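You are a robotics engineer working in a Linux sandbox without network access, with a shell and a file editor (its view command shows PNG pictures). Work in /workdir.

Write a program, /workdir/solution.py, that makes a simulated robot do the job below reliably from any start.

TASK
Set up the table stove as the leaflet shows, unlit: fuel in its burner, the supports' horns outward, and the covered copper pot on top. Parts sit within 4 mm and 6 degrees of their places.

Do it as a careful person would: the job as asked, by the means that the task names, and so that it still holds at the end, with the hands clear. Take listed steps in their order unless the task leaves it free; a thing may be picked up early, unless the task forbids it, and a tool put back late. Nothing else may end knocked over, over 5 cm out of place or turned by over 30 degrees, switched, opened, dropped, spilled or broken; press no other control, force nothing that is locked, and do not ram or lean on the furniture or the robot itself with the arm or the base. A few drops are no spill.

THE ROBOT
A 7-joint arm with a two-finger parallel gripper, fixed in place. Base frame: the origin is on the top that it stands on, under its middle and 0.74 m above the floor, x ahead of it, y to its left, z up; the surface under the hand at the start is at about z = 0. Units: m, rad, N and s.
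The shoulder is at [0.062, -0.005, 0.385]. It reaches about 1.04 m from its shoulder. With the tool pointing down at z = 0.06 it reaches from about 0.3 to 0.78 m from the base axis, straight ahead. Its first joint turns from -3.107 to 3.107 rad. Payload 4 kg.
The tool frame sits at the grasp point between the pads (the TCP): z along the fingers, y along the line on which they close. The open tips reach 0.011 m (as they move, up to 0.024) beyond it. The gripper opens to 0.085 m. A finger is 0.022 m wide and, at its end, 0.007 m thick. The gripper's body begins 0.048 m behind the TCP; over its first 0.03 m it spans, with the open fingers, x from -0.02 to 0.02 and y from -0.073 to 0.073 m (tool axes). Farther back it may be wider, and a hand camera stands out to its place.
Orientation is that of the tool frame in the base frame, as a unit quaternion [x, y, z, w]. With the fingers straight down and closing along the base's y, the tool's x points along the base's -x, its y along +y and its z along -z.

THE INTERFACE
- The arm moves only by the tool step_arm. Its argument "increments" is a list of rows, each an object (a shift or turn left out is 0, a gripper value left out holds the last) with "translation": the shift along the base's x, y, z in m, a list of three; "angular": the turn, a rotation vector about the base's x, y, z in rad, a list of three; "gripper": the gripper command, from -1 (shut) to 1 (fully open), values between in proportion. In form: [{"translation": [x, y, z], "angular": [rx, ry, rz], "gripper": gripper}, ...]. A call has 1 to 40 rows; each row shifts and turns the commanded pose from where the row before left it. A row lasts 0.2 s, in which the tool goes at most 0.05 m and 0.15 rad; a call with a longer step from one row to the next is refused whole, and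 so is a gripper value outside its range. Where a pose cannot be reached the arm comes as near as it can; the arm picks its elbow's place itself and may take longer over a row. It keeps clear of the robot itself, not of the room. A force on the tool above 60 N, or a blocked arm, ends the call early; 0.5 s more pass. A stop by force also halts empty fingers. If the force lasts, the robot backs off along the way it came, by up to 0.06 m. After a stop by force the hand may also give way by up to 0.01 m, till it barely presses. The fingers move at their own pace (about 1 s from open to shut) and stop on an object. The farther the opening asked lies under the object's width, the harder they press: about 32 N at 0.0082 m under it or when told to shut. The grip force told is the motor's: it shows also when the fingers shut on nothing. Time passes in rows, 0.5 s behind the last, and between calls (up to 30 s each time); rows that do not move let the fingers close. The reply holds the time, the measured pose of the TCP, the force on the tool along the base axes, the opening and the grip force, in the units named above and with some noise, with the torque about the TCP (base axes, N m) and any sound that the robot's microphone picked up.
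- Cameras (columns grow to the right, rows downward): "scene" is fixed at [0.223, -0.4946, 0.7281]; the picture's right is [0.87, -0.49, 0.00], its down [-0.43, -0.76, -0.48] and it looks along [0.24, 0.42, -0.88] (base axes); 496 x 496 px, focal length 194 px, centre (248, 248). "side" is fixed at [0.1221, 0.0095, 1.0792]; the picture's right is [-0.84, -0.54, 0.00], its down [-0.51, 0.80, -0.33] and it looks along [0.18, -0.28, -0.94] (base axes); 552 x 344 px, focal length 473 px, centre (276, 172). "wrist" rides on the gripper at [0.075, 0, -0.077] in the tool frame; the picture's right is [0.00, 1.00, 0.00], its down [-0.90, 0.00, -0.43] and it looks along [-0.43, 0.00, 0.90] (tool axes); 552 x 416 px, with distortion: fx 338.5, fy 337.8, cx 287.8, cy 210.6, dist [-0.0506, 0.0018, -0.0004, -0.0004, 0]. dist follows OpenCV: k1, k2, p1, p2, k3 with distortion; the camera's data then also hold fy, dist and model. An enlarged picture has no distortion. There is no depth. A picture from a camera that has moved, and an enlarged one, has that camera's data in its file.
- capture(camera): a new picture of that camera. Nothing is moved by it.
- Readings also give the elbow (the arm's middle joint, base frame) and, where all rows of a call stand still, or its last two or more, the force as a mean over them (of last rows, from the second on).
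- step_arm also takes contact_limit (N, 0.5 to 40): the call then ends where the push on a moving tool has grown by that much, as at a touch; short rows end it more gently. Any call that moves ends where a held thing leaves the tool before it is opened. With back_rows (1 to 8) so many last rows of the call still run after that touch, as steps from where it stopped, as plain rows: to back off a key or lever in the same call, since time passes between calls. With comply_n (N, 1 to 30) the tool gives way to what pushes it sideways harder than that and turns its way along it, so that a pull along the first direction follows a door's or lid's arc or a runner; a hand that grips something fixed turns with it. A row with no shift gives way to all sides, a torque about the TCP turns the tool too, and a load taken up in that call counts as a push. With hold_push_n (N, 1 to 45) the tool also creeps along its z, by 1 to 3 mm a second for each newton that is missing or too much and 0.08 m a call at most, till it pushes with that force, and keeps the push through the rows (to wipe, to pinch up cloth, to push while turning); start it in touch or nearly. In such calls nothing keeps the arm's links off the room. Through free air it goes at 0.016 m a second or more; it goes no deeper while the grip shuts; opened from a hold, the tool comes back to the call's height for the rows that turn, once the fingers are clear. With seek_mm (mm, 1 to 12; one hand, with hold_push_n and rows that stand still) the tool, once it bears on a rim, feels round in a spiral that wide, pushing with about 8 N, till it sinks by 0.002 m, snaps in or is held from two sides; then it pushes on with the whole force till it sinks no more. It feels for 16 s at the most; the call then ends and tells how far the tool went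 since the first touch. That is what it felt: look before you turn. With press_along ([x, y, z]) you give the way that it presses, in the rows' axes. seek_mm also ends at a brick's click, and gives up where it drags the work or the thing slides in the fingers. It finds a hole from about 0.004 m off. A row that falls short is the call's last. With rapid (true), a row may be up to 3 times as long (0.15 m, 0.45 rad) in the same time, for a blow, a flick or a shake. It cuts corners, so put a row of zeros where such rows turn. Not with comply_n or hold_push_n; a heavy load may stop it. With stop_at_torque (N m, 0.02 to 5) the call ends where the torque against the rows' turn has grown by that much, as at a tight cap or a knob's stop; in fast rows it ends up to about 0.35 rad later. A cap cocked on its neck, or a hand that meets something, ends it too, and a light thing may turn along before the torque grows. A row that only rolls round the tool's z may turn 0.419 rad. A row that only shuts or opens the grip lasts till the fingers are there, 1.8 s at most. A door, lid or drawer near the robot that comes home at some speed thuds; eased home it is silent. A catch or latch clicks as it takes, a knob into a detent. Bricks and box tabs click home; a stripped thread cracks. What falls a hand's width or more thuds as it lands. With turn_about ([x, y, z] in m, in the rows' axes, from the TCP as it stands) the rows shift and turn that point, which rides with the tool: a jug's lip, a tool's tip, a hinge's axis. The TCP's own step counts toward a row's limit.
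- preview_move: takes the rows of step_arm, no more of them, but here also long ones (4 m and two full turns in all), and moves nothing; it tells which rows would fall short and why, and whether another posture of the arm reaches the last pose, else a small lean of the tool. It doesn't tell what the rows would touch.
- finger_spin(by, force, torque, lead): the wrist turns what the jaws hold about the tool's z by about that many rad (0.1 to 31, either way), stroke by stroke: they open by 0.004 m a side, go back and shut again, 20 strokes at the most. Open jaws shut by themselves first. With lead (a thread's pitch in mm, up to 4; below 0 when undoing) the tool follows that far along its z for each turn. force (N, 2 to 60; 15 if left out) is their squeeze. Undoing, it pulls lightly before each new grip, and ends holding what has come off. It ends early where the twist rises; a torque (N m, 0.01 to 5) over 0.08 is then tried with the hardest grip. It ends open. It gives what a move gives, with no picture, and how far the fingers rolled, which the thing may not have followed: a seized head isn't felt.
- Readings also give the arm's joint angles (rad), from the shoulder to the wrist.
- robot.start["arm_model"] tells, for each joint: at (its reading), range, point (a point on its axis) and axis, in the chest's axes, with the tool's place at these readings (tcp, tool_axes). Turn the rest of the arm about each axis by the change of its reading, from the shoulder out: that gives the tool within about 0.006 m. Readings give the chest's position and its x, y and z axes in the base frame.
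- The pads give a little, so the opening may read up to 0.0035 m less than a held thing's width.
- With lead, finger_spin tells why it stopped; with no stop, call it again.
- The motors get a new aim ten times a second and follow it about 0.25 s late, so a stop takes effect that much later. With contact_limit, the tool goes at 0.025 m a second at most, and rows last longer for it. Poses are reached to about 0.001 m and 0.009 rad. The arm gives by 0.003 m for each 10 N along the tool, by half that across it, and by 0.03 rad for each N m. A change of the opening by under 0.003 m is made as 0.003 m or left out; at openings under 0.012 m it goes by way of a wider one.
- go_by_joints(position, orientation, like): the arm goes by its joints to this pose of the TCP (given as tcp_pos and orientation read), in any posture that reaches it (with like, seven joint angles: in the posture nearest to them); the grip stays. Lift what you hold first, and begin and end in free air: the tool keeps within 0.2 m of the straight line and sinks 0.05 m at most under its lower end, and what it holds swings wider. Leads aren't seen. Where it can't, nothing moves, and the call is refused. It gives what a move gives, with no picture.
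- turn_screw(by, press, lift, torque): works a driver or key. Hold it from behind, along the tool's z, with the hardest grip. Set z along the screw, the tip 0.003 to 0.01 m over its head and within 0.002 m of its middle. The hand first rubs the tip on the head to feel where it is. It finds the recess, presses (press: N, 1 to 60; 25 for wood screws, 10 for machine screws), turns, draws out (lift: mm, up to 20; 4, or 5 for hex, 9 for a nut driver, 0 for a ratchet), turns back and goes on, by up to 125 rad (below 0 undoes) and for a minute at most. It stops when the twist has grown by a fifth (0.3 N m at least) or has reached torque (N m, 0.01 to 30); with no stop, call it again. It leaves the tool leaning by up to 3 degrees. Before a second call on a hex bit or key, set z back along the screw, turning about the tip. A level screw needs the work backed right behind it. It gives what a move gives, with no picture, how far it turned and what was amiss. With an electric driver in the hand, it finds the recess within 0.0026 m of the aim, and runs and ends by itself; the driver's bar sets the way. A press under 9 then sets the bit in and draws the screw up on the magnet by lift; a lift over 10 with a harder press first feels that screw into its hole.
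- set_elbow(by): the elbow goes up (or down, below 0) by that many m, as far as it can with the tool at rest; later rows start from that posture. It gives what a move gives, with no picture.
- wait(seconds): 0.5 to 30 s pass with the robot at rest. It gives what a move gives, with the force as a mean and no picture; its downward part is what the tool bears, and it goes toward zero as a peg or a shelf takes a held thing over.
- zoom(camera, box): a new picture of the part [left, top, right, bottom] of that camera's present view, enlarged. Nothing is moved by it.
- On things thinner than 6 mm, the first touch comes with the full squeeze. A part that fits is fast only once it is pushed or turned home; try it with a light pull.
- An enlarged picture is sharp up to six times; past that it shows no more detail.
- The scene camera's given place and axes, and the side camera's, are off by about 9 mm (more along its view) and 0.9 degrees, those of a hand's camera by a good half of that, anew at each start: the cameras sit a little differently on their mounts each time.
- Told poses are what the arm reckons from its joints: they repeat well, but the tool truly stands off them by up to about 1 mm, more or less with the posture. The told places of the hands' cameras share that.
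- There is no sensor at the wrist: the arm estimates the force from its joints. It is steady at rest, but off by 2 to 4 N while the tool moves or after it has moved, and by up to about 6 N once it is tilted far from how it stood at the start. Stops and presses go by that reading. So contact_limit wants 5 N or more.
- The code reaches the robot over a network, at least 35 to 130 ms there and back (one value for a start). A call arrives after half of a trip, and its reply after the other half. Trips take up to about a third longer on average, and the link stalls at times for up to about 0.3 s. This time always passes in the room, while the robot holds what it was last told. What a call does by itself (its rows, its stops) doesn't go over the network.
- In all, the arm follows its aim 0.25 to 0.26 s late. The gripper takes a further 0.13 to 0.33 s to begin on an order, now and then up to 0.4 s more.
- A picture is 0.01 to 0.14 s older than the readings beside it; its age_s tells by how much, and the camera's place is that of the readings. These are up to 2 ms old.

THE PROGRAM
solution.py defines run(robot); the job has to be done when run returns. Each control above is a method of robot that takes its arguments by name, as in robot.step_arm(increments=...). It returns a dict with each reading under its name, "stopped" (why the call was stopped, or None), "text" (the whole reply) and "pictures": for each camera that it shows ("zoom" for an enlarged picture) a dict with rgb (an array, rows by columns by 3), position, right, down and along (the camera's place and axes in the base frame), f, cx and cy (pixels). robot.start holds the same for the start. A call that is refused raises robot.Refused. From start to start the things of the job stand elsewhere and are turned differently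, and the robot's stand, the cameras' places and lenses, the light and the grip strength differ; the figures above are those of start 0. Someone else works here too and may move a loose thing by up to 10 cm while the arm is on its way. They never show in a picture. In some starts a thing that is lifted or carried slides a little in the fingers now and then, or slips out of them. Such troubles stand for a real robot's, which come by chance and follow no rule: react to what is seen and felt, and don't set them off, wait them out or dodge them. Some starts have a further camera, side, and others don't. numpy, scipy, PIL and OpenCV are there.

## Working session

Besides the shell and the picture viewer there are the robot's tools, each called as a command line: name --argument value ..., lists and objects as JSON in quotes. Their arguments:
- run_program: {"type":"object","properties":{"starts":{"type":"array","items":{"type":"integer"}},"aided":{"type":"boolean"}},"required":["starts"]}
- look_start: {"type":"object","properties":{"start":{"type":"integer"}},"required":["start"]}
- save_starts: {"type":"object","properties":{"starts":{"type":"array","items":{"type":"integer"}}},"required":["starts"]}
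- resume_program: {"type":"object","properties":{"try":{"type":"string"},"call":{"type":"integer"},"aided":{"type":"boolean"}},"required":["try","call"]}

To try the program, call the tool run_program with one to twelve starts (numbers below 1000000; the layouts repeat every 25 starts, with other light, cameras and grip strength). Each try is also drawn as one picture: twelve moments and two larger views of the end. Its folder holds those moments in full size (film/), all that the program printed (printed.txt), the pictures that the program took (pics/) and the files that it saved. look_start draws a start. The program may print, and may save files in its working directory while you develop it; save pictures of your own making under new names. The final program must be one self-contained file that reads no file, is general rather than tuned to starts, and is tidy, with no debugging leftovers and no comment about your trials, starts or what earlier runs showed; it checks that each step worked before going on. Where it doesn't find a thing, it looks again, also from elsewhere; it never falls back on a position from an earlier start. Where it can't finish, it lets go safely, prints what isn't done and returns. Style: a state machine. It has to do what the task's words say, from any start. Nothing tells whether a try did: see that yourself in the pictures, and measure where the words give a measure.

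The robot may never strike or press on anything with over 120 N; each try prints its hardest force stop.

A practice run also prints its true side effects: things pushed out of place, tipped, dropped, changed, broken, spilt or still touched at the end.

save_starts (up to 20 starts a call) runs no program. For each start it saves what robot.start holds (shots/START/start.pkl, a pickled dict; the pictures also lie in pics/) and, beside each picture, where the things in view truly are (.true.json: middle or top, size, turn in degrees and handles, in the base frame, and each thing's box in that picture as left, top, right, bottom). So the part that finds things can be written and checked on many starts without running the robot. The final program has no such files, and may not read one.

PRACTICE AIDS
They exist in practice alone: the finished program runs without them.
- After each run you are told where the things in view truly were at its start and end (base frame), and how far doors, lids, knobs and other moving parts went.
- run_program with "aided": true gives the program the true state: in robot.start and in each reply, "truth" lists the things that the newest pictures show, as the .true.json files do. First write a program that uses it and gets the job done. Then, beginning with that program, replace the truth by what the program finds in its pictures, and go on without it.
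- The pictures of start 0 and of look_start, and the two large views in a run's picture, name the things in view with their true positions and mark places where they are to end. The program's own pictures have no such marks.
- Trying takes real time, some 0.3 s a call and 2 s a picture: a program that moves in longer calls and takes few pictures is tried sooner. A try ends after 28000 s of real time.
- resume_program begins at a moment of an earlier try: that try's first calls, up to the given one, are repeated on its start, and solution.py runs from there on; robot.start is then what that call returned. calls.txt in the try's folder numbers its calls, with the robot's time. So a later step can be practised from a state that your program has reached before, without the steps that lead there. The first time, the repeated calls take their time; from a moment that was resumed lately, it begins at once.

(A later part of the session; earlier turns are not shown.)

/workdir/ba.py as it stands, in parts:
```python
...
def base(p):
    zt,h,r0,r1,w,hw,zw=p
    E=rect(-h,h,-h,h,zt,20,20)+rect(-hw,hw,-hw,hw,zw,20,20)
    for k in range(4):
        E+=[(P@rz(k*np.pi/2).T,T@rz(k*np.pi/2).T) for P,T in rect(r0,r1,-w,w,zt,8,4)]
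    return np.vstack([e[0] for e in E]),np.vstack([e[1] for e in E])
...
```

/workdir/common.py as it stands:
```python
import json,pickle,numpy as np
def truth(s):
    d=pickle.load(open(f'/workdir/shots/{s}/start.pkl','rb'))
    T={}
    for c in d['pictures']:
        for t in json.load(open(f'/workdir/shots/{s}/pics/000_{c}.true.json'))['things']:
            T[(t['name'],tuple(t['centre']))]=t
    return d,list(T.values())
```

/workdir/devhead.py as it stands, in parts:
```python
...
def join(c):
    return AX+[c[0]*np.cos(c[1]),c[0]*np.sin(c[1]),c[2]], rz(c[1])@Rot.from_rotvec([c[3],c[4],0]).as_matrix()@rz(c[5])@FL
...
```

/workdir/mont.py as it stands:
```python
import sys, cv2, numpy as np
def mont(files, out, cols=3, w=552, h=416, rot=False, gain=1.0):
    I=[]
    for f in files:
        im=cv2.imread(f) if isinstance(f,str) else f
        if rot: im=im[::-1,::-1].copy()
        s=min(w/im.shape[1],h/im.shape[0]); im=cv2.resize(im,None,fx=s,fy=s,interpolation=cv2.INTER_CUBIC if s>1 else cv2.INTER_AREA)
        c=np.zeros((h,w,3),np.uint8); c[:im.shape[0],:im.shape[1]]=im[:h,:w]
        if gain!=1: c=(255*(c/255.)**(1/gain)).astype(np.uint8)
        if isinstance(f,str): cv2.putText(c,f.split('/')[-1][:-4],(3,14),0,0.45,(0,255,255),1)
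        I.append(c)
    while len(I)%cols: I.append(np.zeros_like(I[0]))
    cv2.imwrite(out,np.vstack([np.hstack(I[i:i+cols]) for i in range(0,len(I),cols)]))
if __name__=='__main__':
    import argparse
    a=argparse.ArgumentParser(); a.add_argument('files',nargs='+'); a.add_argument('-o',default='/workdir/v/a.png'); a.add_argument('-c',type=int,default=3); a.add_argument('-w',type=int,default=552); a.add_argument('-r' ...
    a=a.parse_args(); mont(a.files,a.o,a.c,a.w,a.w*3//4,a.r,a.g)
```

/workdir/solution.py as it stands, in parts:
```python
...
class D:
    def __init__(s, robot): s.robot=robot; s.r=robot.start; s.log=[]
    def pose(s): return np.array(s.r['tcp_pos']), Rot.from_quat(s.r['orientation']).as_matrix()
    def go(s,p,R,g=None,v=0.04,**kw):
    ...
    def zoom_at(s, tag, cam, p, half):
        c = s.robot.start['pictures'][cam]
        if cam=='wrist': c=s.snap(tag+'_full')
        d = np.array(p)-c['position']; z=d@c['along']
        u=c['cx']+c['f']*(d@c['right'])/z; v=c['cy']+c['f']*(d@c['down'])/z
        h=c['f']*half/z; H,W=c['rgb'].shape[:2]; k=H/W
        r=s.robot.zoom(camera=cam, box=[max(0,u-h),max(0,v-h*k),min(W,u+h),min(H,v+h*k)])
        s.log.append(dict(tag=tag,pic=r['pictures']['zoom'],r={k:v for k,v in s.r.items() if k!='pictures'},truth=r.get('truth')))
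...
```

View /workdir/v/a.png

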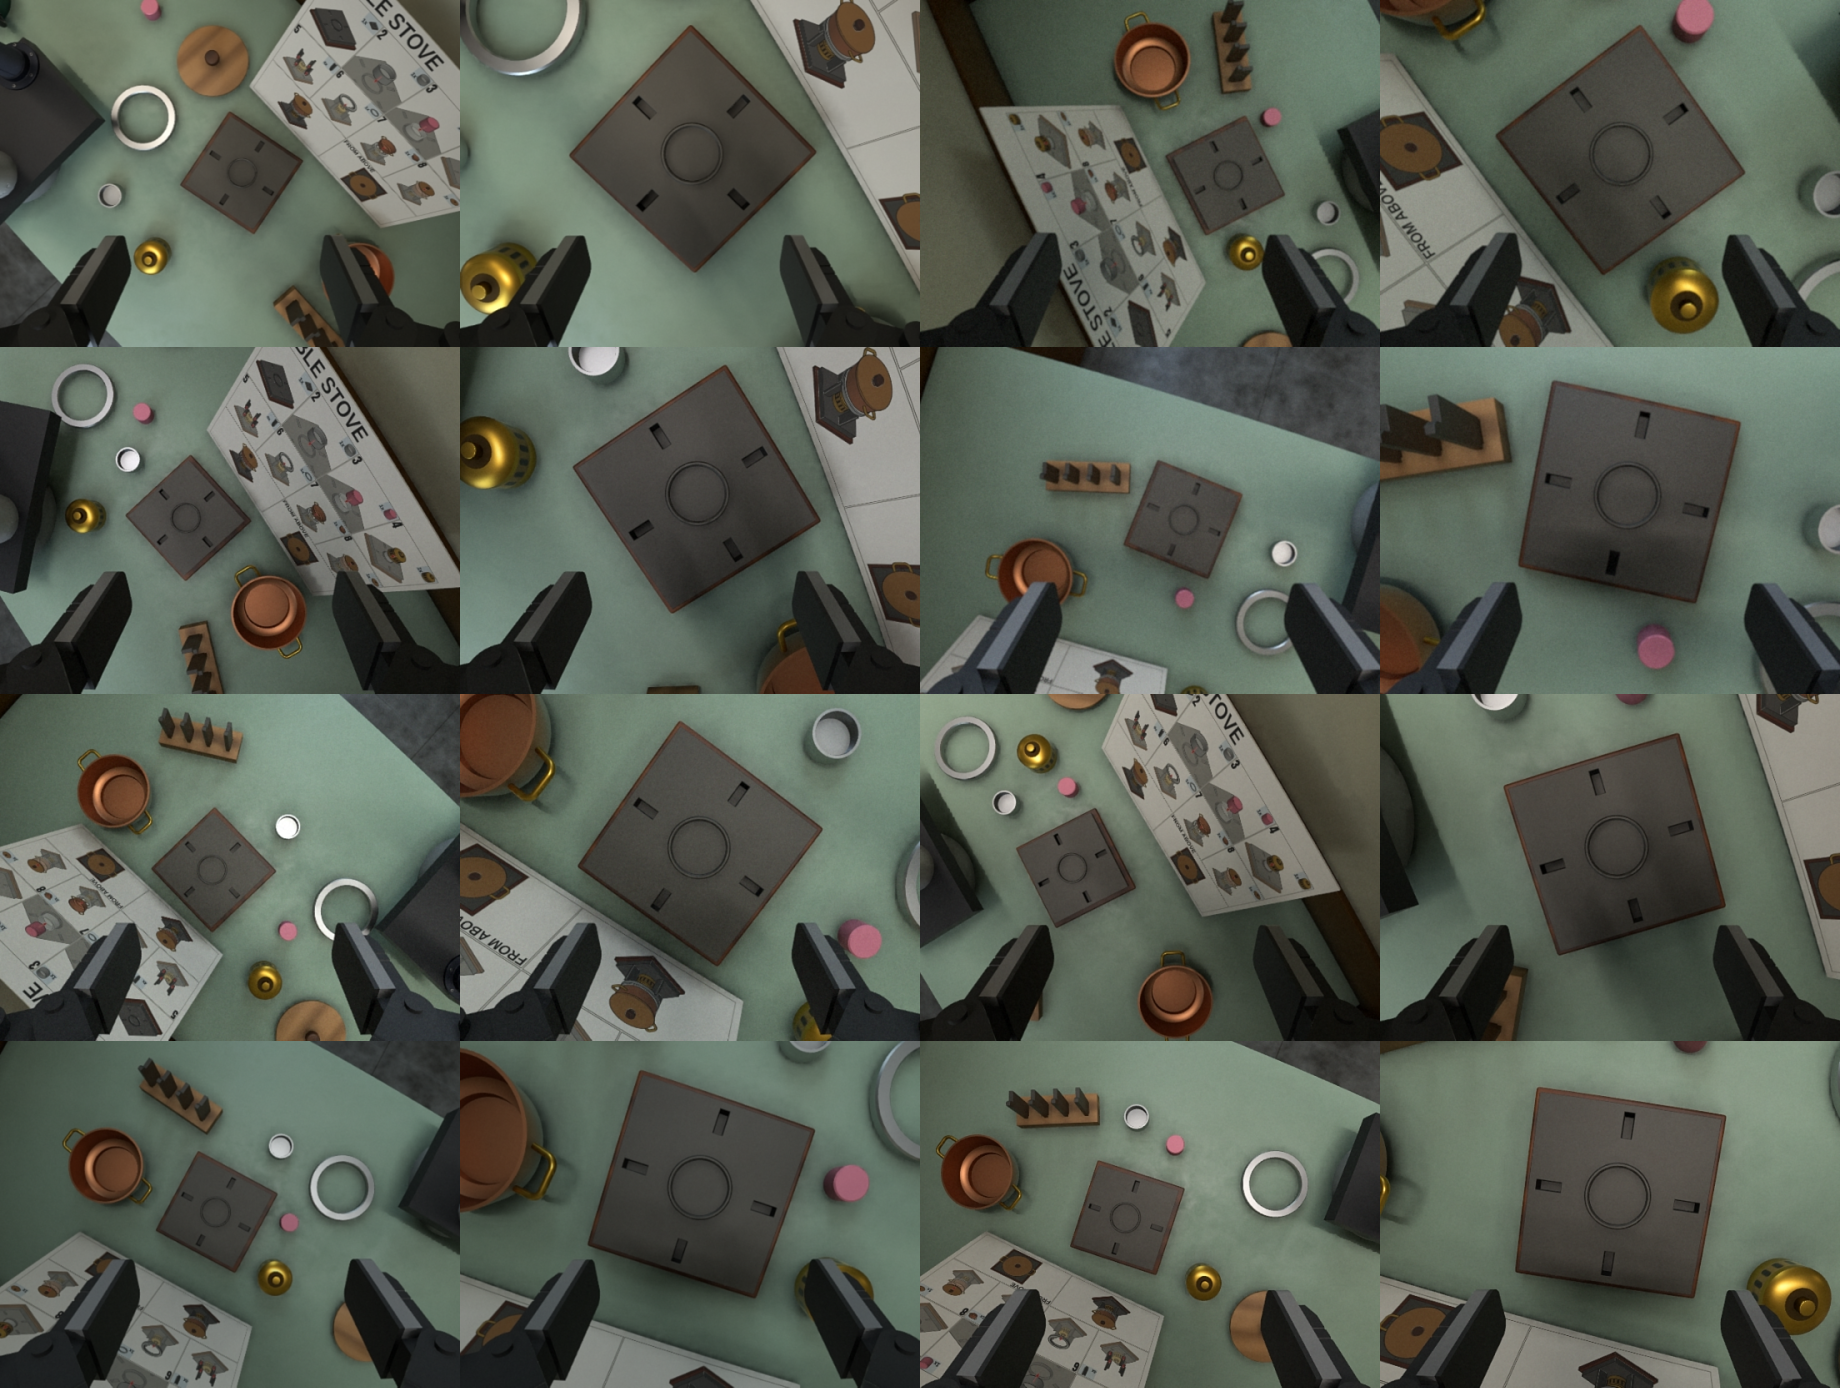

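```bash
cd /workdir; cat > t.py <<'E'
from common import *
for s in range(25):
    d,T=truth(s); N={}
    for t in T: N.setdefault(t['name'],[]).append(t)
    b=N['stove base'][0]; B=np.array(b['centre'][:2])
    lf=sorted(N.get('leaflet',[]),key=lambda t:np.linalg.norm(np.array(t['centre'][:2])-B))
    def ra(t): v=np.array(t['centre'][:2])-[0.06,0]; return '%3d@%4d'%(1000*np.hypot(*v),np.degrees(np.arctan2(v[1],v[0])))
    print(s,'byaw %4d'%b['yaw'],'lyaw',lf[0]['yaw'] if lf else None, ' '.join(k[:3]+' '+(ra(N[n][0]) if n in N else '-') for k,n in [('bas','stove base'),('lea','leaflet'),('cup','fuel cup'),('blo','fuel block'),('spr','flame spreader'),('rac','support holder'),('rin','trivet ring'),('pot','copper pot'),('lid','wooden pot lid')]), 'side' in d['pictures'])
print(N['leaflet'][0]); print(b); print(N['support holder'][0]); print(N['pot support'][0]); print(sorted(N))
E
python3 t.py; python3 mont.py shots/14/pics/000_scene.png shots/15/pics/000_scene.png shots/14/pics/000_wrist.png shots/15/pics/000_wrist.png -c 2 -w 700
```

```text
0 byaw  180 lyaw None bas 381@ -58 lea - cup 471@ -39 blo 309@ -14 spr 546@ -47 rac - rin 493@ -17 pot 364@ -96 lid 678@ -38 True
1 byaw    0 lyaw 180.0 bas 459@ -49 lea 631@ -63 cup 189@ -40 blo 274@ -20 spr 614@ -42 rac 241@ -74 rin 628@ -20 pot 374@ -76 lid 837@ -37 True
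2 byaw  -35 lyaw None bas 441@ -10 lea - cup 411@ -36 blo 310@ -51 spr 427@  25 rac 627@ -32 rin 237@   6 pot 700@ -20 lid 286@  55 True
3 byaw  -77 lyaw None bas 510@ -59 lea - cup 429@ -80 blo 328@ -88 spr 429@ -39 rac 599@ -85 rin 254@ -39 pot 792@ -67 lid 489@  -8 True
4 byaw   13 lyaw 0.0 bas 462@  47 lea 699@  55 cup 190@  33 blo 443@  99 spr 324@  14 rac - rin 280@  72 pot 727@  29 lid 467@  77 True
5 byaw  -89 lyaw -90.0 bas 314@ -26 lea 538@ -17 cup 125@  11 blo 252@ -54 spr 316@   3 rac - rin 241@  42 pot 520@ -51 lid 464@  36 True
6 byaw  -35 lyaw -45.0 bas 342@  12 lea 579@  18 cup 251@  41 blo 333@  54 spr 128@  14 rac 483@ -27 rin 287@  78 pot 541@  -7 lid 553@  68 True
7 byaw  -95 lyaw None bas 411@  17 lea - cup 217@  35 blo 439@  38 spr 548@  62 rac 611@   8 rin 314@  60 pot 709@  26 lid 554@  81 True
8 byaw   -3 lyaw 0.0 bas 508@  43 lea 717@  52 cup 363@  29 blo 375@  63 spr 464@  73 rac - rin 243@  65 pot 722@  30 lid 468@  93 True
9 byaw  176 lyaw -90.0 bas 280@ -30 lea 538@ -17 cup 191@  14 blo 315@   1 spr 311@  19 rac - rin 260@  50 pot 556@ -59 lid 500@  25 True
10 byaw  -89 lyaw -90.0 bas 495@ -61 lea 689@ -41 cup 387@ -81 blo 345@ -57 spr 399@ -41 rac 616@ -83 rin 236@ -73 pot 714@ -68 lid 300@  -5 True
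11 byaw  -86 lyaw -93.0 bas 520@ -67 lea 704@ -50 cup 539@ -89 blo 445@ -86 spr 387@ -47 rac - rin 223@ -85 pot 816@ -73 lid 326@ -22 True
12 byaw  103 lyaw None bas 380@  23 lea - cup 422@  56 blo 492@  43 spr 581@  46 rac 708@  14 rin 295@  69 pot 765@  28 lid 474@  82 True
13 byaw    4 lyaw None bas 458@  39 lea - cup 352@   5 blo 398@  77 spr 435@  63 rac 549@   9 rin 263@  80 pot 702@  22 lid 534@  87 True
14 byaw  137 lyaw None bas 479@ -93 lea - cup 555@ -66 blo 451@ -67 spr 623@ -76 rac 284@ -88 rin 668@ -61 pot 420@-124 lid 852@ -73 True
15 byaw  134 lyaw 133.0 bas 503@ -91 lea 681@-107 cup 432@ -70 blo 543@ -71 spr 641@ -82 rac 251@-101 rin 697@ -63 pot 383@-117 lid 809@ -78 True
16 byaw    6 lyaw -2.0 bas 507@  34 lea 699@  47 cup 256@  14 blo 410@  51 spr 449@  11 rac - rin 235@  55 pot 747@  25 lid 461@  81 True
17 byaw   86 lyaw -90.0 bas 447@ -70 lea 694@ -44 cup 546@ -50 blo 613@ -54 spr 408@ -41 rac - rin 250@ -58 pot 764@ -69 lid 338@ -15 True
18 byaw  -42 lyaw None bas 492@  -7 lea - cup 220@   1 blo 307@  29 spr 410@  12 rac 619@ -31 rin 305@ -35 pot 729@ -20 lid 434@  43 True
19 byaw  -90 lyaw -91.0 bas 486@ -59 lea 672@ -41 cup 475@ -90 blo 363@ -76 spr 423@ -37 rac - rin 241@ -57 pot 739@ -67 lid 384@  -8 True
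20 byaw -172 lyaw None bas 499@  38 lea - cup 306@  39 blo 390@  21 spr 368@  57 rac 517@  16 rin 275@  81 pot 740@  28 lid 547@  86 True
21 byaw  -93 lyaw -90.0 bas 489@ -59 lea 694@ -42 cup 488@ -87 blo 260@ -68 spr 372@ -42 rac - rin 269@ -26 pot 704@ -67 lid 464@  -9 True
22 byaw  -44 lyaw None bas 550@ -13 lea - cup 340@ -35 blo 468@ -32 spr 420@   5 rac - rin 251@  25 pot 814@ -22 lid 518@  33 True
23 byaw   -5 lyaw 0.0 bas 482@  30 lea 689@  49 cup 393@   8 blo 303@  31 spr 373@  49 rac - rin 237@  62 pot 720@  24 lid 435@  82 True
24 byaw    0 lyaw 0.0 bas 482@  31 lea 689@  49 cup 309@  35 blo 311@  15 spr 440@  55 rac 698@  12 rin 262@  64 pot 719@  26 lid 458@  81 True
{'name': 'leaflet', 'centre': [0.51, 0.523, 0.133], 'size': [0.42, 0.193, 0.265], 'yaw': 0.0, 'tilt': 0, 'foot_top_z': [0.0, 0.265], 'box': [236, 228, 419, 344]}
{'name': 'stove base', 'centre': [0.47, 0.255, 0.021], 'size': [0.19, 0.19, 0.041], 'yaw': 0.0, 'tilt': 0, 'foot_top_z': [0.0, 0.041], 'box': [248, 162, 328, 241]}
{'name': 'support holder', 'centre': [0.741, 0.157, 0.011], 'size': [0.17, 0.06, 0.022], 'yaw': 13.0, 'tilt': 0, 'foot_top_z': [0.0, 0.022], 'box': [167, 184, 224, 232]}
{'name': 'pot support', 'centre': [0.679, 0.144, 0.05], 'size': [0.032, 0.008, 0.088], 'yaw': 103.0, 'tilt': 0, 'foot_top_z': [0.007, 0.094], 'box': [205, 187, 216, 200]}
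['copper pot', 'flame spreader', 'fuel block', 'fuel cup', 'leaflet', 'pot support', 'stove base', 'support holder', 'trivet ring', 'wooden pot lid']
```

View /workdir/v/a.png

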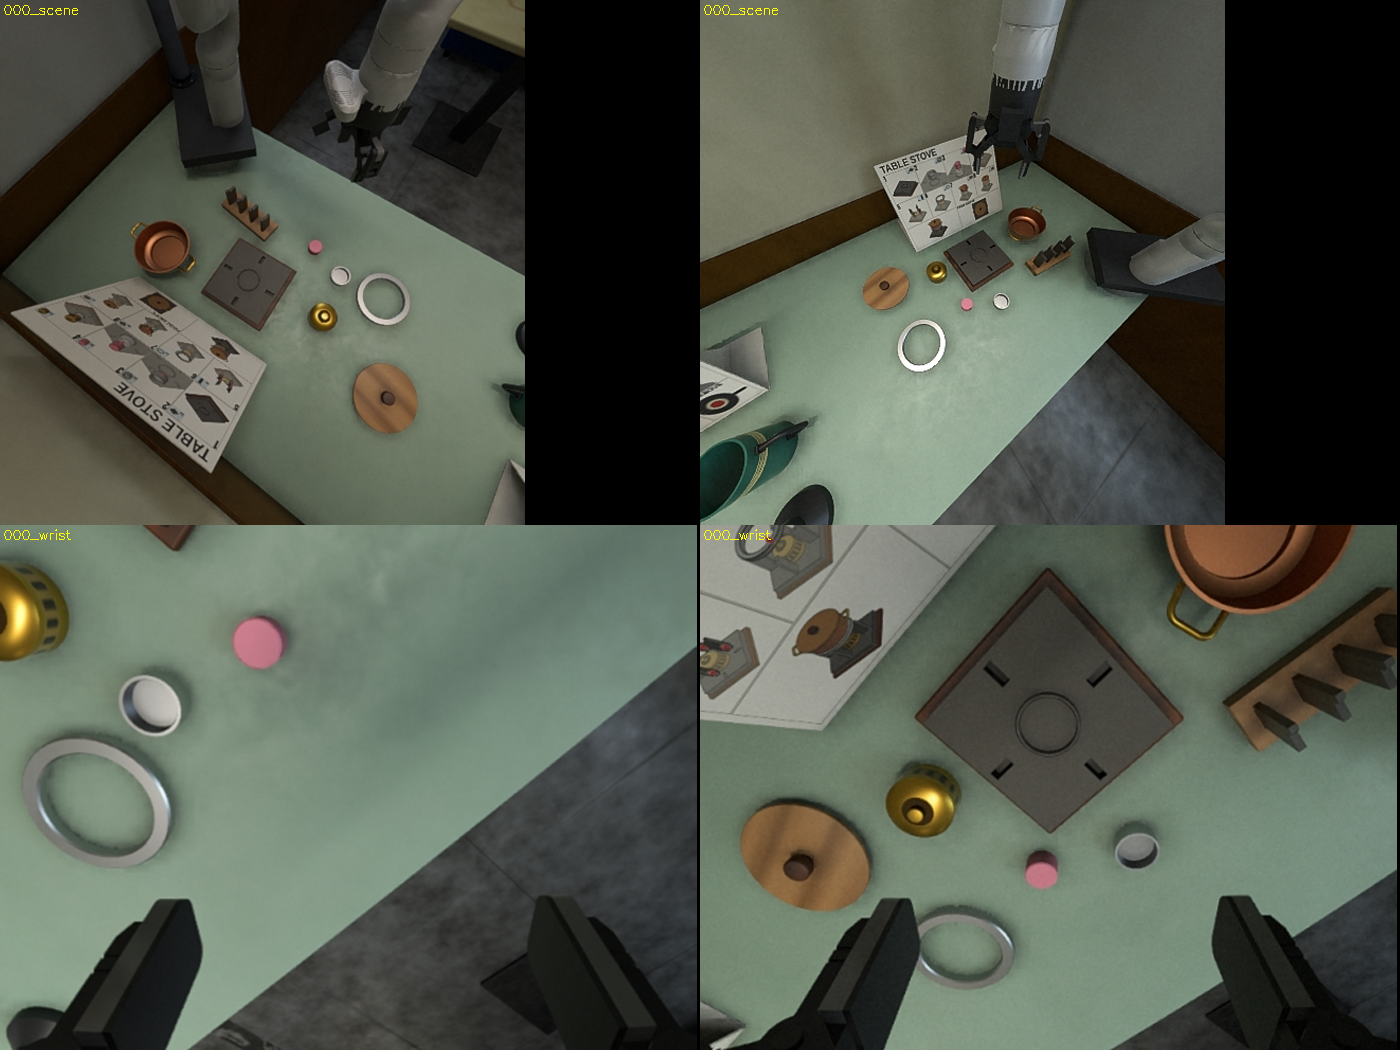

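```bash
mkdir -p /workdir/src; cd /workdir; cat > src/a_geometry.py <<'E'
"""Sets up the table stove: fuel cup, fuel, flame spreader, supports, trivet ring, pot and lid.

Parts are found by fitting their known shapes to the wrist camera's pictures, on the table, in the
hand and in place. Lengths are in mm, angles in rad, and poses are 4 x 4 matrices in the base frame.
"""
import itertools

import cv2
import numpy as np
from scipy.spatial.transform import Rotation

DEG = np.pi / 180


# ---------------------------------------------------------------- poses

def at(x=0.0, y=0.0, z=0.0):
    pose = np.eye(4)
    pose[:3, 3] = x, y, z
    return pose


def turn(x=0.0, y=0.0, z=0.0):
    pose = np.eye(4)
    pose[:3, :3] = cv2.Rodrigues(np.array([x, y, z], float))[0]
    return pose


def offset(six):
    return at(*six[:3]) @ turn(*six[3:])


def inverse(pose):
    back = np.eye(4)
    back[:3, :3] = pose[:3, :3].T
    back[:3, 3] = -pose[:3, 3] @ pose[:3, :3]
    return back


def apply(pose, points):
    return points @ pose[:3, :3].T + pose[:3, 3]


def rotation_of(pose):
    return Rotation.from_matrix(pose[:3, :3]).as_rotvec()


def heading(pose):
    return np.arctan2(pose[1, 0], pose[0, 0])


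def length(vectors):
    return np.linalg.norm(vectors, axis=-1)


def unit(vectors):
    return vectors / np.maximum(length(vectors), 1e-9)[..., None]


def wrap(angle):
    return (angle + np.pi) % (2 * np.pi) - np.pi


def between(a, b):
    return np.arccos(np.clip(a @ b, -1, 1))


# ---------------------------------------------------------------- shapes

def segment(a, b, step):
    """Points along a straight edge, each with the edge's direction."""
    a, b = np.asarray(a, float), np.asarray(b, float)
    count = max(int(length(b - a) / step), 1)
    points = a + np.outer((np.arange(count) + 1) / (count + 1), b - a)
    return np.hstack([points, np.tile(unit(b - a), (count, 1))])


def circle(radius, z, step):
    angle = np.linspace(0, 2 * np.pi, max(int(2 * np.pi * radius / step), 8), endpoint=False)
    cos, sin, zero = np.cos(angle), np.sin(angle), 0 * angle
    return np.stack([radius * cos, radius * sin, z + zero, -sin, cos, zero], 1)


class Solid:
    """A body of one material, made from a flat outline."""

    def __init__(self, material, outline):
        self.material = material
        self.outline = np.array(outline, float)
        self.low, self.high = self.outline.min(0) - 4, self.outline.max(0) + 4
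        self.cell = max(0.2, (self.high - self.low).max() / 500)
        grid = np.stack(np.meshgrid(*(np.arange(a, b + self.cell, self.cell)
                                      for a, b in zip(self.low, self.high)), indexing='ij'), -1)
        nearest, inside = np.inf, False
        for a, b in self.sides():
            along = np.clip((grid - a) @ (b - a) / ((b - a) @ (b - a)), 0, 1)
            if self.is_face(a, b):
                nearest = np.minimum(nearest, length(grid - a - along[..., None] * (b - a)))
            if a[1] != b[1]:
                crossing = a[0] + (grid[..., 1] - a[1]) * (b[0] - a[0]) / (b[1] - a[1])
                inside = inside ^ (((a[1] > grid[..., 1]) != (b[1] > grid[..., 1])) & (grid[..., 0] < crossing))
        self.field = np.where(inside, -nearest, nearest)

    def sides(self):
        return zip(self.outline, np.roll(self.outline, -1, 0))

    def is_face(self, a, b):
        return True

    def flat_distance(self, u, v):
        near_u, near_v = np.clip(u, self.low[0], self.high[0]), np.clip(v, self.low[1], self.high[1])
        inner = self.field[((near_u - self.low[0]) / self.cell + 0.5).astype(int),
                           ((near_v - self.low[1]) / self.cell + 0.5).astype(int)]
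        return inner + np.hypot(u - near_u, v - near_v)


class Turned(Solid):
    """An outline (radius, z), anticlockwise, turned round z; `rims` are the corners that show as edges."""

    def __init__(self, material, outline, rims=()):
        super().__init__(material, outline)
        self.rims = self.outline[list(rims)]

    def is_face(self, a, b):
        return a[0] > 0 or b[0] > 0

    def distance(self, points):
        return self.flat_distance(np.maximum(np.hypot(points[..., 0], points[..., 1]), 0.2), points[..., 2])

    def skin(self, step):
        return np.vstack([circle(r, z, step)[:, :3] for a, b in self.sides() if self.is_face(a, b)
                          for r, z in segment(a, b, step)[:, :2]])

    def corners(self, step):
        return np.vstack([circle(r, z, step)[:, :3] for r, z in self.outline if r > 0])

    def edges(self, eye, step):
        found = [circle(r, z, step) for r, z in self.rims]
        for a, b in self.sides():
            if b[1] - a[1] > 5:
                grazing = (a[0] + (b[0] - a[0]) / (b[1] - a[1]) * (eye[2] - a[1])) / (np.hypot(*eye[:2]) + 1e-6)
                for side in (-1, 1) if abs(grazing) < 0.95 else ():
                    swing = turn(z=np.arctan2(eye[1], eye[0]) + side * np.arccos(grazing))
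                    found.append(segment(*apply(swing, np.array([[a[0], 0, a[1]], [b[0], 0, b[1]]])), step))
        return np.vstack(found or [np.zeros((0, 6))])


class Slab(Solid):
    """An outline (x, z) drawn out along y to either side."""

    def __init__(self, material, outline, half):
        super().__init__(material, outline)
        self.half = half

    def distance(self, points):
        flat, across = self.flat_distance(points[..., 0], points[..., 2]), np.abs(points[..., 1]) - self.half
        return np.hypot(np.maximum(flat, 0), np.maximum(across, 0)) + np.minimum(np.maximum(flat, across), 0)

    def skin(self, step):
        across = segment([-self.half], [self.half], step)[:, 0]
        rim = np.vstack([segment(a, b, step)[:, :2] for a, b in self.sides()])
        face = np.array(list(itertools.product(*(np.arange(a + step / 2, b, step)
                                                 for a, b in zip(self.low + 4, self.high - 4)))))
        face = face[self.flat_distance(*face.T) < -1]
        return np.vstack([np.insert(rim, 1, y, 1) for y in across]
                         + [np.insert(face, 1, y, 1) for y in (-self.half, self.half)])

    def corners(self, step):
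        return self.edges(None, step)[:, :3]

    def edges(self, eye, step):
        found = []
        for a, b in self.sides():
            found.append(segment((a[0], -self.half, a[1]), (a[0], self.half, a[1]), step))
            found += [segment((a[0], y, a[1]), (b[0], y, b[1]), step) for y in (-self.half, self.half)]
        return np.vstack(found)


def box(material, half_x, half_y, bottom, top):
    return Slab(material, [(-half_x, bottom), (half_x, bottom), (half_x, top), (-half_x, top)], half_y)


class Shape:
    """Solids that make up one thing, with further straight edges drawn on it. Its origin is under its middle."""

    def __init__(self, name, solids, marks=()):
        self.name, self.solids, self.marks = name, solids, marks
        corners = np.vstack([solid.corners(5) for solid in solids])
        self.height = corners[:, 2].max()
        self.radius = length(corners[:, :2]).max()
        self.middle = np.array([0, 0, self.height / 2])
        self.reach = length(corners - self.middle).max()

    def distance(self, points):
        return np.min([solid.distance(points) for solid in self.solids], 0)

    def edges(self, eye, step):
        return np.vstack([solid.edges(eye, step) for solid in self.solids]
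                         + [segment(a, b, step / 2) for a, b in self.marks])
E
cat > src/b_parts.py <<'E'


# ---------------------------------------------------------------- the kit

PLATE_TOP, SLOT_RADIUS, TENON, SHOULDER = 34.0, 65.0, 15.5, 78.0


def slot_marks():
    corners = np.array([(53.3, -4.7, PLATE_TOP), (76.7, -4.7, PLATE_TOP), (76.7, 4.7, PLATE_TOP), (53.3, 4.7, PLATE_TOP)])
    return [apply(turn(z=k * np.pi / 2), corners[[i - 1, i]]) for k in range(4) for i in range(4)]


BASE = Shape('stove base', [box('iron', 83.5, 83.5, 12, PLATE_TOP), box('walnut', 95, 95, 0, 12),
                            Turned('iron', [(26.5, PLATE_TOP), (31, PLATE_TOP), (31, 41), (26.5, 41)], (2, 3))],
             slot_marks())
CUP = Shape('fuel cup', [Turned('steel', [(0, 0), (25, 0), (25, 24), (22, 24), (22, 2.3), (0, 2.3)], (1, 2, 3, 4))])
BLOCK = Shape('fuel block', [Turned('pink', [(0, 0), (18.5, 0), (18.5, 25.7), (17.2, 27), (0, 27)], (1, 2))])
SPREADER = Shape('flame spreader', [Turned('brass', [(32, 0), (35, 0), (35, 36), (16, 43.4), (8, 43.4), (8, 52), (0, 52),
                                                     (0, 41), (16, 41), (32, 34)], (1, 2, 3, 5))])
SUPPORT = Shape('pot support', [Slab('iron', [(-11, 0), (11, 0), (11, TENON), (16, TENON), (16, 88), (9.5, 88), (5.5, 84),
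                                              (5.5, SHOULDER), (-16, SHOULDER), (-16, TENON), (-11, TENON)], 4)])
RING = Shape('trivet ring', [Turned('steel', [(55, 0), (70, 0), (70, 12), (68, 14), (56.5, 14), (55, 12.5)], (0, 1, 3, 4))])
POT = Shape('copper pot', [Turned('copper', [(0, 0), (52, 0), (52, 7), (61, 7), (66, 12), (74, 56), (70, 56), (62, 13), (47, 10), (44.5, 3), (0, 3)], (1, 4, 5, 6))])
LID = Shape('wooden pot lid', [Turned('beech', [(0, 0), (67, 0), (67, 6), (76, 6), (76, 14), (0, 14)], (3, 4)),
                               Turned('walnut', [(0, 14), (11, 14), (11, 21), (15, 21), (15, 34), (0, 34)], (4,))])
RACK = Shape('support holder', [box('beech', 85, 30, 0, 22)])
LEAFLET = Shape('leaflet', [Slab('paper', [(-96, 0), (96, 0), (96, 265)], 210)])


class Thing:
    """A shape and where it is."""

    def __init__(self, shape, pose=None):
        self.shape, self.pose = shape, pose

    @property
    def middle(self):
        return apply(self.pose, self.shape.middle)

    def distance(self, points):
        return self.shape.distance(apply(inverse(self.pose), points))
E
cat > src/c_hand.py <<'E'


# ---------------------------------------------------------------- the hand's outline

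OPEN = 85.0


def tip_reach(width):
    """How far the finger tips stand beyond the tool's point at this opening."""
    return -32.6 + np.sqrt(57.1 ** 2 - (width / 2 - 5.6) ** 2)


def finger_boxes(width):
    """The finger on the +y side as boxes (low corner, high corner) in the tool frame."""
    pad, tip = width / 2, tip_reach(width)
    return np.array([[(-11, pad, tip - 37.5), (11, pad + 7, tip)],
                     [(-8, pad + 7, tip - 40), (8, pad + 13, tip - 6)],
                     [(-19.5, pad, tip - 60), (19.5, pad + 33, tip - 43)],
                     [(-19.5, 0, -98), (19.5, 63 + 10 * width / OPEN, -48)]])


def finger_distance(points, width):
    mirrored = np.stack([points[..., 0], np.abs(points[..., 1]), points[..., 2]], -1)
    return np.min([np.maximum(low - mirrored, mirrored - high).max(-1) for low, high in finger_boxes(width)], 0)
E
cat > src/d_vision.py <<'E'


# ---------------------------------------------------------------- pictures

RAY_STEPS = np.concatenate([np.arange(1, 40, 1.3), 40 * 1.04 ** np.arange(54)])


class View:
    """One picture, with the camera's pose and the fingers' place at that time."""

    def __init__(self, picture, tool=None, width=OPEN):
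        self.rgb = cv2.GaussianBlur(picture['rgb'].astype(np.float32), (0, 0), 0.7)
        self.size = np.array(self.rgb.shape[1::-1])
        self.focal = np.array([picture['f'], picture.get('fy', picture['f'])])
        self.centre = np.array([picture['cx'], picture['cy']]) - 0.5
        self.bend = picture.get('dist', np.zeros(5))
        self.told = at(*np.multiply(picture['position'], 1000))
        self.told[:3, :3] = Rotation.from_matrix(np.stack([picture[k] for k in ('right', 'down', 'along')], 1)).as_matrix()
        self.pose, self.tool, self.width = self.told, tool, width
        steps = length(self.rgb[:, 1:] - self.rgb[:, :-1])
        self.grain = max(float(np.median(steps)), 0.5)

    @property
    def eye(self):
        return self.pose[:3, 3]

    def pixels(self, points, pose=None):
        seen = apply(inverse(self.pose if pose is None else pose), points)
        flat = np.clip(seen[..., :2] / np.maximum(seen[..., 2:], 1), -1.6, 1.6)
        square = (flat ** 2).sum(-1, keepdims=True)
        k1, k2, p1, p2, _ = self.bend
        lean = np.array([p2, p1])
        flat = flat * (1 + k1 * square + k2 * square ** 2 + 2 * (flat @ lean)[..., None]) + square * lean
        return flat * self.focal + self.centre

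    def frames(self, pixels, margin=3):
        return ((pixels >= margin) & (pixels < self.size - 1 - margin)).all(-1)

    def pixel_size(self, point):
        return length(point - self.eye) / self.focal[0]

    def shows(self, points, things):
        """Which points lie in the picture, hidden neither by these things nor by the fingers."""
        shown = self.frames(self.pixels(points))
        start = points[shown]
        way = unit(self.eye - start)
        steps = np.minimum(RAY_STEPS, length(self.eye - start)[:, None] - 40)
        rays = start[:, None] + way[:, None] * steps[..., None]
        slack = np.minimum(0.04 * steps, 1.5) - 0.35
        free = np.ones(len(start), bool)
        for thing in things:
            near = length(rays - thing.middle) < thing.shape.reach + 2
            blocked = thing.distance(rays[near]) < slack[near]
            free[np.nonzero(near)[0][blocked]] = False
        if self.tool is not None:
            local = apply(inverse(self.tool), start)
            far = self.eye_in_tool() - local
            rays = local[:, None] + far[:, None] * 0
            steps = np.arange(45, 140, 2.5)
            back = np.minimum(steps, length(far)[:, None])
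            rays = self.eye_in_tool() - unit(far)[:, None] * back[..., None]
            free &= finger_distance(rays, self.width).min(1) > 1.5
        shown[shown] = free
        return shown

    def eye_in_tool(self):
        return apply(inverse(self.tool), self.eye)

    def sample(self, image, pixels):
        pixels = pixels.astype(np.float32)
        return cv2.remap(image, pixels[..., 0], pixels[..., 1], cv2.INTER_LINEAR, borderMode=cv2.BORDER_REPLICATE)

    def edge_points(self, things, others=(), spacing=5):
        """Visible points on the things' edges: where they are, and the normal of each in the picture."""
        found = []
        for thing in things:
            step = spacing * self.pixel_size(thing.middle) * max(1, thing.shape.radius / 60)
            edges = thing.shape.edges(apply(inverse(thing.pose), self.eye), step)
            found.append(np.hstack([apply(thing.pose, edges[:, :3]), edges[:, 3:] @ thing.pose[:3, :3].T]))
        edges = np.vstack(found)
        edges = edges[self.shows(edges[:, :3], [*things, *others])]
        along = unit(self.pixels(edges[:, :3] + edges[:, 3:]) - self.pixels(edges[:, :3]))
        return edges[:, :3], along[:, ::-1] * [1, -1]

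    def match(self, points, normals, window):
        """For each edge point the likeliest edge in the picture along its normal: its distance and its contrast."""
        if not len(points):
            return np.zeros(0), np.zeros(0)
        steps = np.arange(-window - 1, window + 1.01, 0.5)
        line = self.pixels(points)[:, None] + steps[:, None] * normals[:, None]
        along = (normals[:, ::-1] * [1, -1])[:, None]
        profile = sum(self.sample(self.rgb, line + k * along) for k in (-2, -1, 0, 1, 2)) / 5
        slope = length(profile[:, 2:] - profile[:, :-2])
        before, here, after, steps = slope[:, :-2], slope[:, 1:-1], slope[:, 2:], steps[2:-2]
        appeal = np.sqrt(here) * np.exp(-0.5 * (steps / (0.6 * window)) ** 2) * ((here > before) & (here >= after))
        best = np.arange(len(points)), appeal.argmax(1)
        fraction = (before[best] - after[best]) / np.minimum(before[best] - 2 * here[best] + after[best], -1e-6)
        return steps[best[1]] + 0.25 * np.clip(fraction, -1, 1), here[best] * (appeal[best] > 0) / self.grain

    def correspondences(self, things, others, window):
        points, normals = self.edge_points(things, others)
        away, contrast = self.match(points, normals, window)
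        weights = np.clip(contrast / 2 - 0.5, 0, 1)
        return points, normals, self.pixels(points) + away[:, None] * normals, weights


def robust_solve(misses, weights, start, spread, scale):
    """The parameters that make the misses (pixels) small, each expected within `spread` of zero."""
    spread, scaled = np.asarray(spread, float), np.array(start, float)
    free = np.flatnonzero(spread)
    for _ in range(4):
        miss = misses(scaled * spread)
        slopes = np.stack([(misses((scaled + 1e-3 * np.eye(len(spread))[k]) * spread) - miss) / 1e-3 for k in free], 1)
        trust = weights / (1 + (miss / scale) ** 2) ** 2 / (4 * scale ** 2)
        scaled[free] -= np.linalg.solve(slopes.T @ (slopes * trust[:, None]) + np.eye(len(free)),
                                        slopes.T @ (miss * trust) + scaled[free])
    return scaled


def fit(views, things, others, pivot, spread, windows=(6, 4, 2.5, 2)):
    """Moves the things as one, in the axes of `pivot`, till their edges lie on those in the views."""
    first = [thing.pose for thing in things]
    scaled, motion = np.zeros(6), np.eye(4)
    for window in windows:
        found = [view.correspondences(things, others, window) for view in views]
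        local = [apply(inverse(motion @ pivot), points) for points, *_ in found]

        def misses(six):
            moved = pivot @ offset(six)
            return np.concatenate([((view.pixels(apply(moved, points)) - goals) * normals).sum(1)
                                   for view, points, (_, normals, goals, _) in zip(views, local, found)])

        scaled = robust_solve(misses, np.concatenate([f[3] for f in found]), scaled, spread, window / 3)
        motion = pivot @ offset(scaled * spread) @ inverse(pivot)
        for thing, pose in zip(things, first):
            thing.pose = motion @ pose
    return motion


def calibrate(views, base, others, mount):
    """Refines the camera's mount and the base's place together, from views of the base from several sides."""
    spread = np.array([5, 5, 15, 0.01, 0.01, 0.01, 10, 10, 0, 0, 0, 0.1])
    first, scaled = base.pose, np.zeros(12)
    for window in (3, 2.5, 2, 2):
        found = [view.correspondences([base], others, window) for view in views]
        local = [apply(inverse(base.pose), points) for points, *_ in found]

        def misses(both):
            camera, place = mount @ offset(both[:6]), first @ offset(both[6:])
            return np.concatenate([((view.pixels(apply(place, points), view.told @ camera) - goals) * normals).sum(1)
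                                   for view, points, (_, normals, goals, _) in zip(views, local, found)])

        for scale in (8, 3, window / 3):
            scaled = robust_solve(misses, np.concatenate([f[3] for f in found]), scaled, spread, scale)
        base.pose = first @ offset((scaled * spread)[6:])
        for view in views:
            view.pose = view.told @ mount @ offset((scaled * spread)[:6])
    return mount @ offset((scaled * spread)[:6])
E
cat > build.sh <<'E'
#!/bin/bash
# build.sh [dev]: joins src/*.py into prog.py (for offline tests) and solution.py
cd /workdir; cat src/*.py > prog.py
if [ "$1" = dev ]; then cat prog.py devtail.py > solution.py; elif [ "$1" = final ]; then cp prog.py solution.py; fi
E
chmod +x build.sh; ./build.sh; cat > dv.py <<'E'
import pickle, time, sys
from prog import *
from mont import mont
np.set_printoptions(precision=2,suppress=True,linewidth=200)
SH={s.name:s for s in (BASE,CUP,BLOCK,SPREADER,SUPPORT,RING,POT,LID,RACK,LEAFLET)}
def tool_of(r):
    T=at(*np.multiply(r['tcp_pos'],1000)); T[:3,:3]=Rotation.from_quat(r['orientation']).as_matrix(); return T
def view_of(e): return View(e['pic'],tool_of(e['r']),1000*e['r']['width'])
def true_things(truths):
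    out={}
    for tr in truths:
        for t in tr or []:
            if t['name'] in SH:
                c=np.multiply(t['centre'],1000); s=SH[t['name']]
                z=t['foot_top_z'][0]*1000
                if s is SUPPORT and abs(z-6.5)<1: z=6.5
                out[(t['name'],round(c[0]/8),round(c[1]/8))]=Thing(s,at(c[0],c[1],z)@turn(z=t['yaw']*DEG+(np.pi/2 if s is LEAFLET else 0)))
    return list(out.values())
def draw(view,things,others=(),k=2,crop=None,gamma=1.5,match=True):
    im=(255*(np.clip(view.rgb[...,::-1],0,255)/255)**(1/gamma)).astype(np.uint8)
    im=cv2.resize(im,None,fx=k,fy=k,interpolation=cv2.INTER_CUBIC)
    P,N=view.edge_points(things,others); a,c=view.match(P,N,2.5); U=view.pixels(P)
    for u,n,a_,c_ in zip(U,N,a,c):
        col=(0,255,0) if c_>2 and abs(a_)<1 else (0,255,255) if c_>2 else (0,0,255)
        cv2.circle(im,tuple(np.round(((u+0.5)*k-0.5)*16).astype(int)),12,col,-1,cv2.LINE_AA,4)
    if crop is not None and len(U):
        m=((U.min(0)+U.max(0))/2*k).astype(int); h=int(max((U.max(0)-U.min(0)).max()/2*k+crop,20))
        im=im[max(m[1]-h,0):m[1]+h,max(m[0]-h,0):m[0]+h]
    return im
E
cat > t.py <<'E'
from dv import *
res={}
for s in range(25,37):
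    L=pickle.load(open(f'runs/010_start{s}/log.pkl','rb'))
    T=true_things([e.get('truth') for e in L]); b=[t for t in T if t.shape is BASE][0]; B0=b.pose.copy()
    V=[view_of(e) for e in L if e['tag']=='base']
    t0=time.time()
    for v in V:
        best=None
        for dz in (-16,0,16):
            v.pose=v.told@at(z=dz); t=Thing(BASE,B0)
            m=fit([v],[t],[],B0@at(z=30),[8,8,8,.01,.01,.03],(12,8,5,3,2))
            a,c=v.match(*v.edge_points([t]),2); sc=np.mean((c>2)&(abs(a)<1))
            if best is None or sc>best[0]: best=sc,inverse(m)@v.pose
        v.pose=best[1]
    m=calibrate(V,b,[],np.eye(4))
    sc=[]
    for v in V: a,c=v.match(*v.edge_points([b]),2); sc.append(np.mean((c>2)&(abs(a)<1)))
    print(s,m[:3,3],rotation_of(m)/DEG,(b.pose-B0)[:2,3],'%.1f'%((heading(b.pose)-heading(B0))/DEG),np.array(sc),'grain %.1f'%V[0].grain,'true mount',apply(inverse(V[0].tool),V[0].eye),'%.1fs'%(time.time()-t0))
    res[s]=m,b.pose
pickle.dump(res,open('cal.pkl','wb'))
mont([draw(v,[b],crop=20) for v in V],'v/a.png',2,700,700)
E
python3 t.py
```

```text
25 [ 0.4  -0.97 -8.6 ] [ 0.67 -0.3  -0.77] [-0.98  1.4 ] -359.8 [0.9  0.89 0.91 0.94] grain 1.6 true mount [ 80.31   1.25 -87.84] 1.3s
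26 [ 1.16  0.06 -3.99] [ 0.56 -0.19  0.63] [-0.05 -0.28] -0.9 [0.95 0.93 0.93 0.86] grain 1.7 true mount [ 79.36   1.75 -83.96] 1.3s
27 [ -0.6    3.15 -10.58] [ 0.33 -0.03  0.45] [-0.69  0.43] -0.0 [0.94 0.89 0.92 0.96] grain 0.9 true mount [ 76.95   0.08 -91.51] 1.2s
28 [1.89 0.43 1.04] [ 0.34  0.06 -0.19] [0.43 1.71] -0.3 [0.94 0.89 0.91 0.9 ] grain 1.7 true mount [ 74.65   2.29 -79.9 ] 1.3s
29 [ 6.46 -1.99 -8.08] [0.01 0.06 0.66] [-0.45 -1.52] -0.5 [0.95 0.94 0.91 0.95] grain 0.8 true mount [ 81.82   6.17 -86.47] 1.2s
30 [-0.48  0.63 -1.29] [ 0.54 -0.11 -0.24] [-0.37  1.82] -0.5 [0.9  0.96 0.94 0.93] grain 1.8 true mount [ 74.78  -0.14 -82.15] 1.3s
31 [ 3.75  3.21 -1.01] [-0.16 -0.24 -0.36] [ 1.17 -0.84] 0.7 [0.95 0.96 0.92 0.97] grain 1.3 true mount [ 72.82   4.39 -82.96] 1.2s
32 [-4.78  2.35 10.77] [ 0.38 -0.24 -0.71] [-0.33  0.79] 0.7 [0.86 0.93 0.89 0.94] grain 1.5 true mount [ 68.34  -5.02 -71.48] 1.3s
33 [ 1.32  1.14 -8.13] [ 0.59 -0.09 -0.04] [0.23 1.36] -0.1 [0.93 0.9  0.91 0.93] grain 1.6 true mount [ 78.26   0.27 -88.07] 1.2s
34 [ 1.35  1.82 -2.01] [0.58 0.49 0.05] [-0.52  0.68] -0.1 [0.94 0.9  0.9  0.93] grain 1.1 true mount [ 76.75   1.02 -82.35] 1.2s
35 [-0.46  6.59  1.6 ] [0.27 0.02 0.43] [-0.45 -0.76] -0.7 [0.9  0.92 0.91 0.95] grain 0.8 true mount [ 70.62  -0.6  -81.61] 1.2s
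36 [ 3.74 -2.69  7.6 ] [ 0.51 -0.6   0.16] [-1.42 -1.31] 0.1 [0.84 0.91 0.88 0.91] grain 1.1 true mount [ 76.25   3.22 -71.27] 1.2s
```

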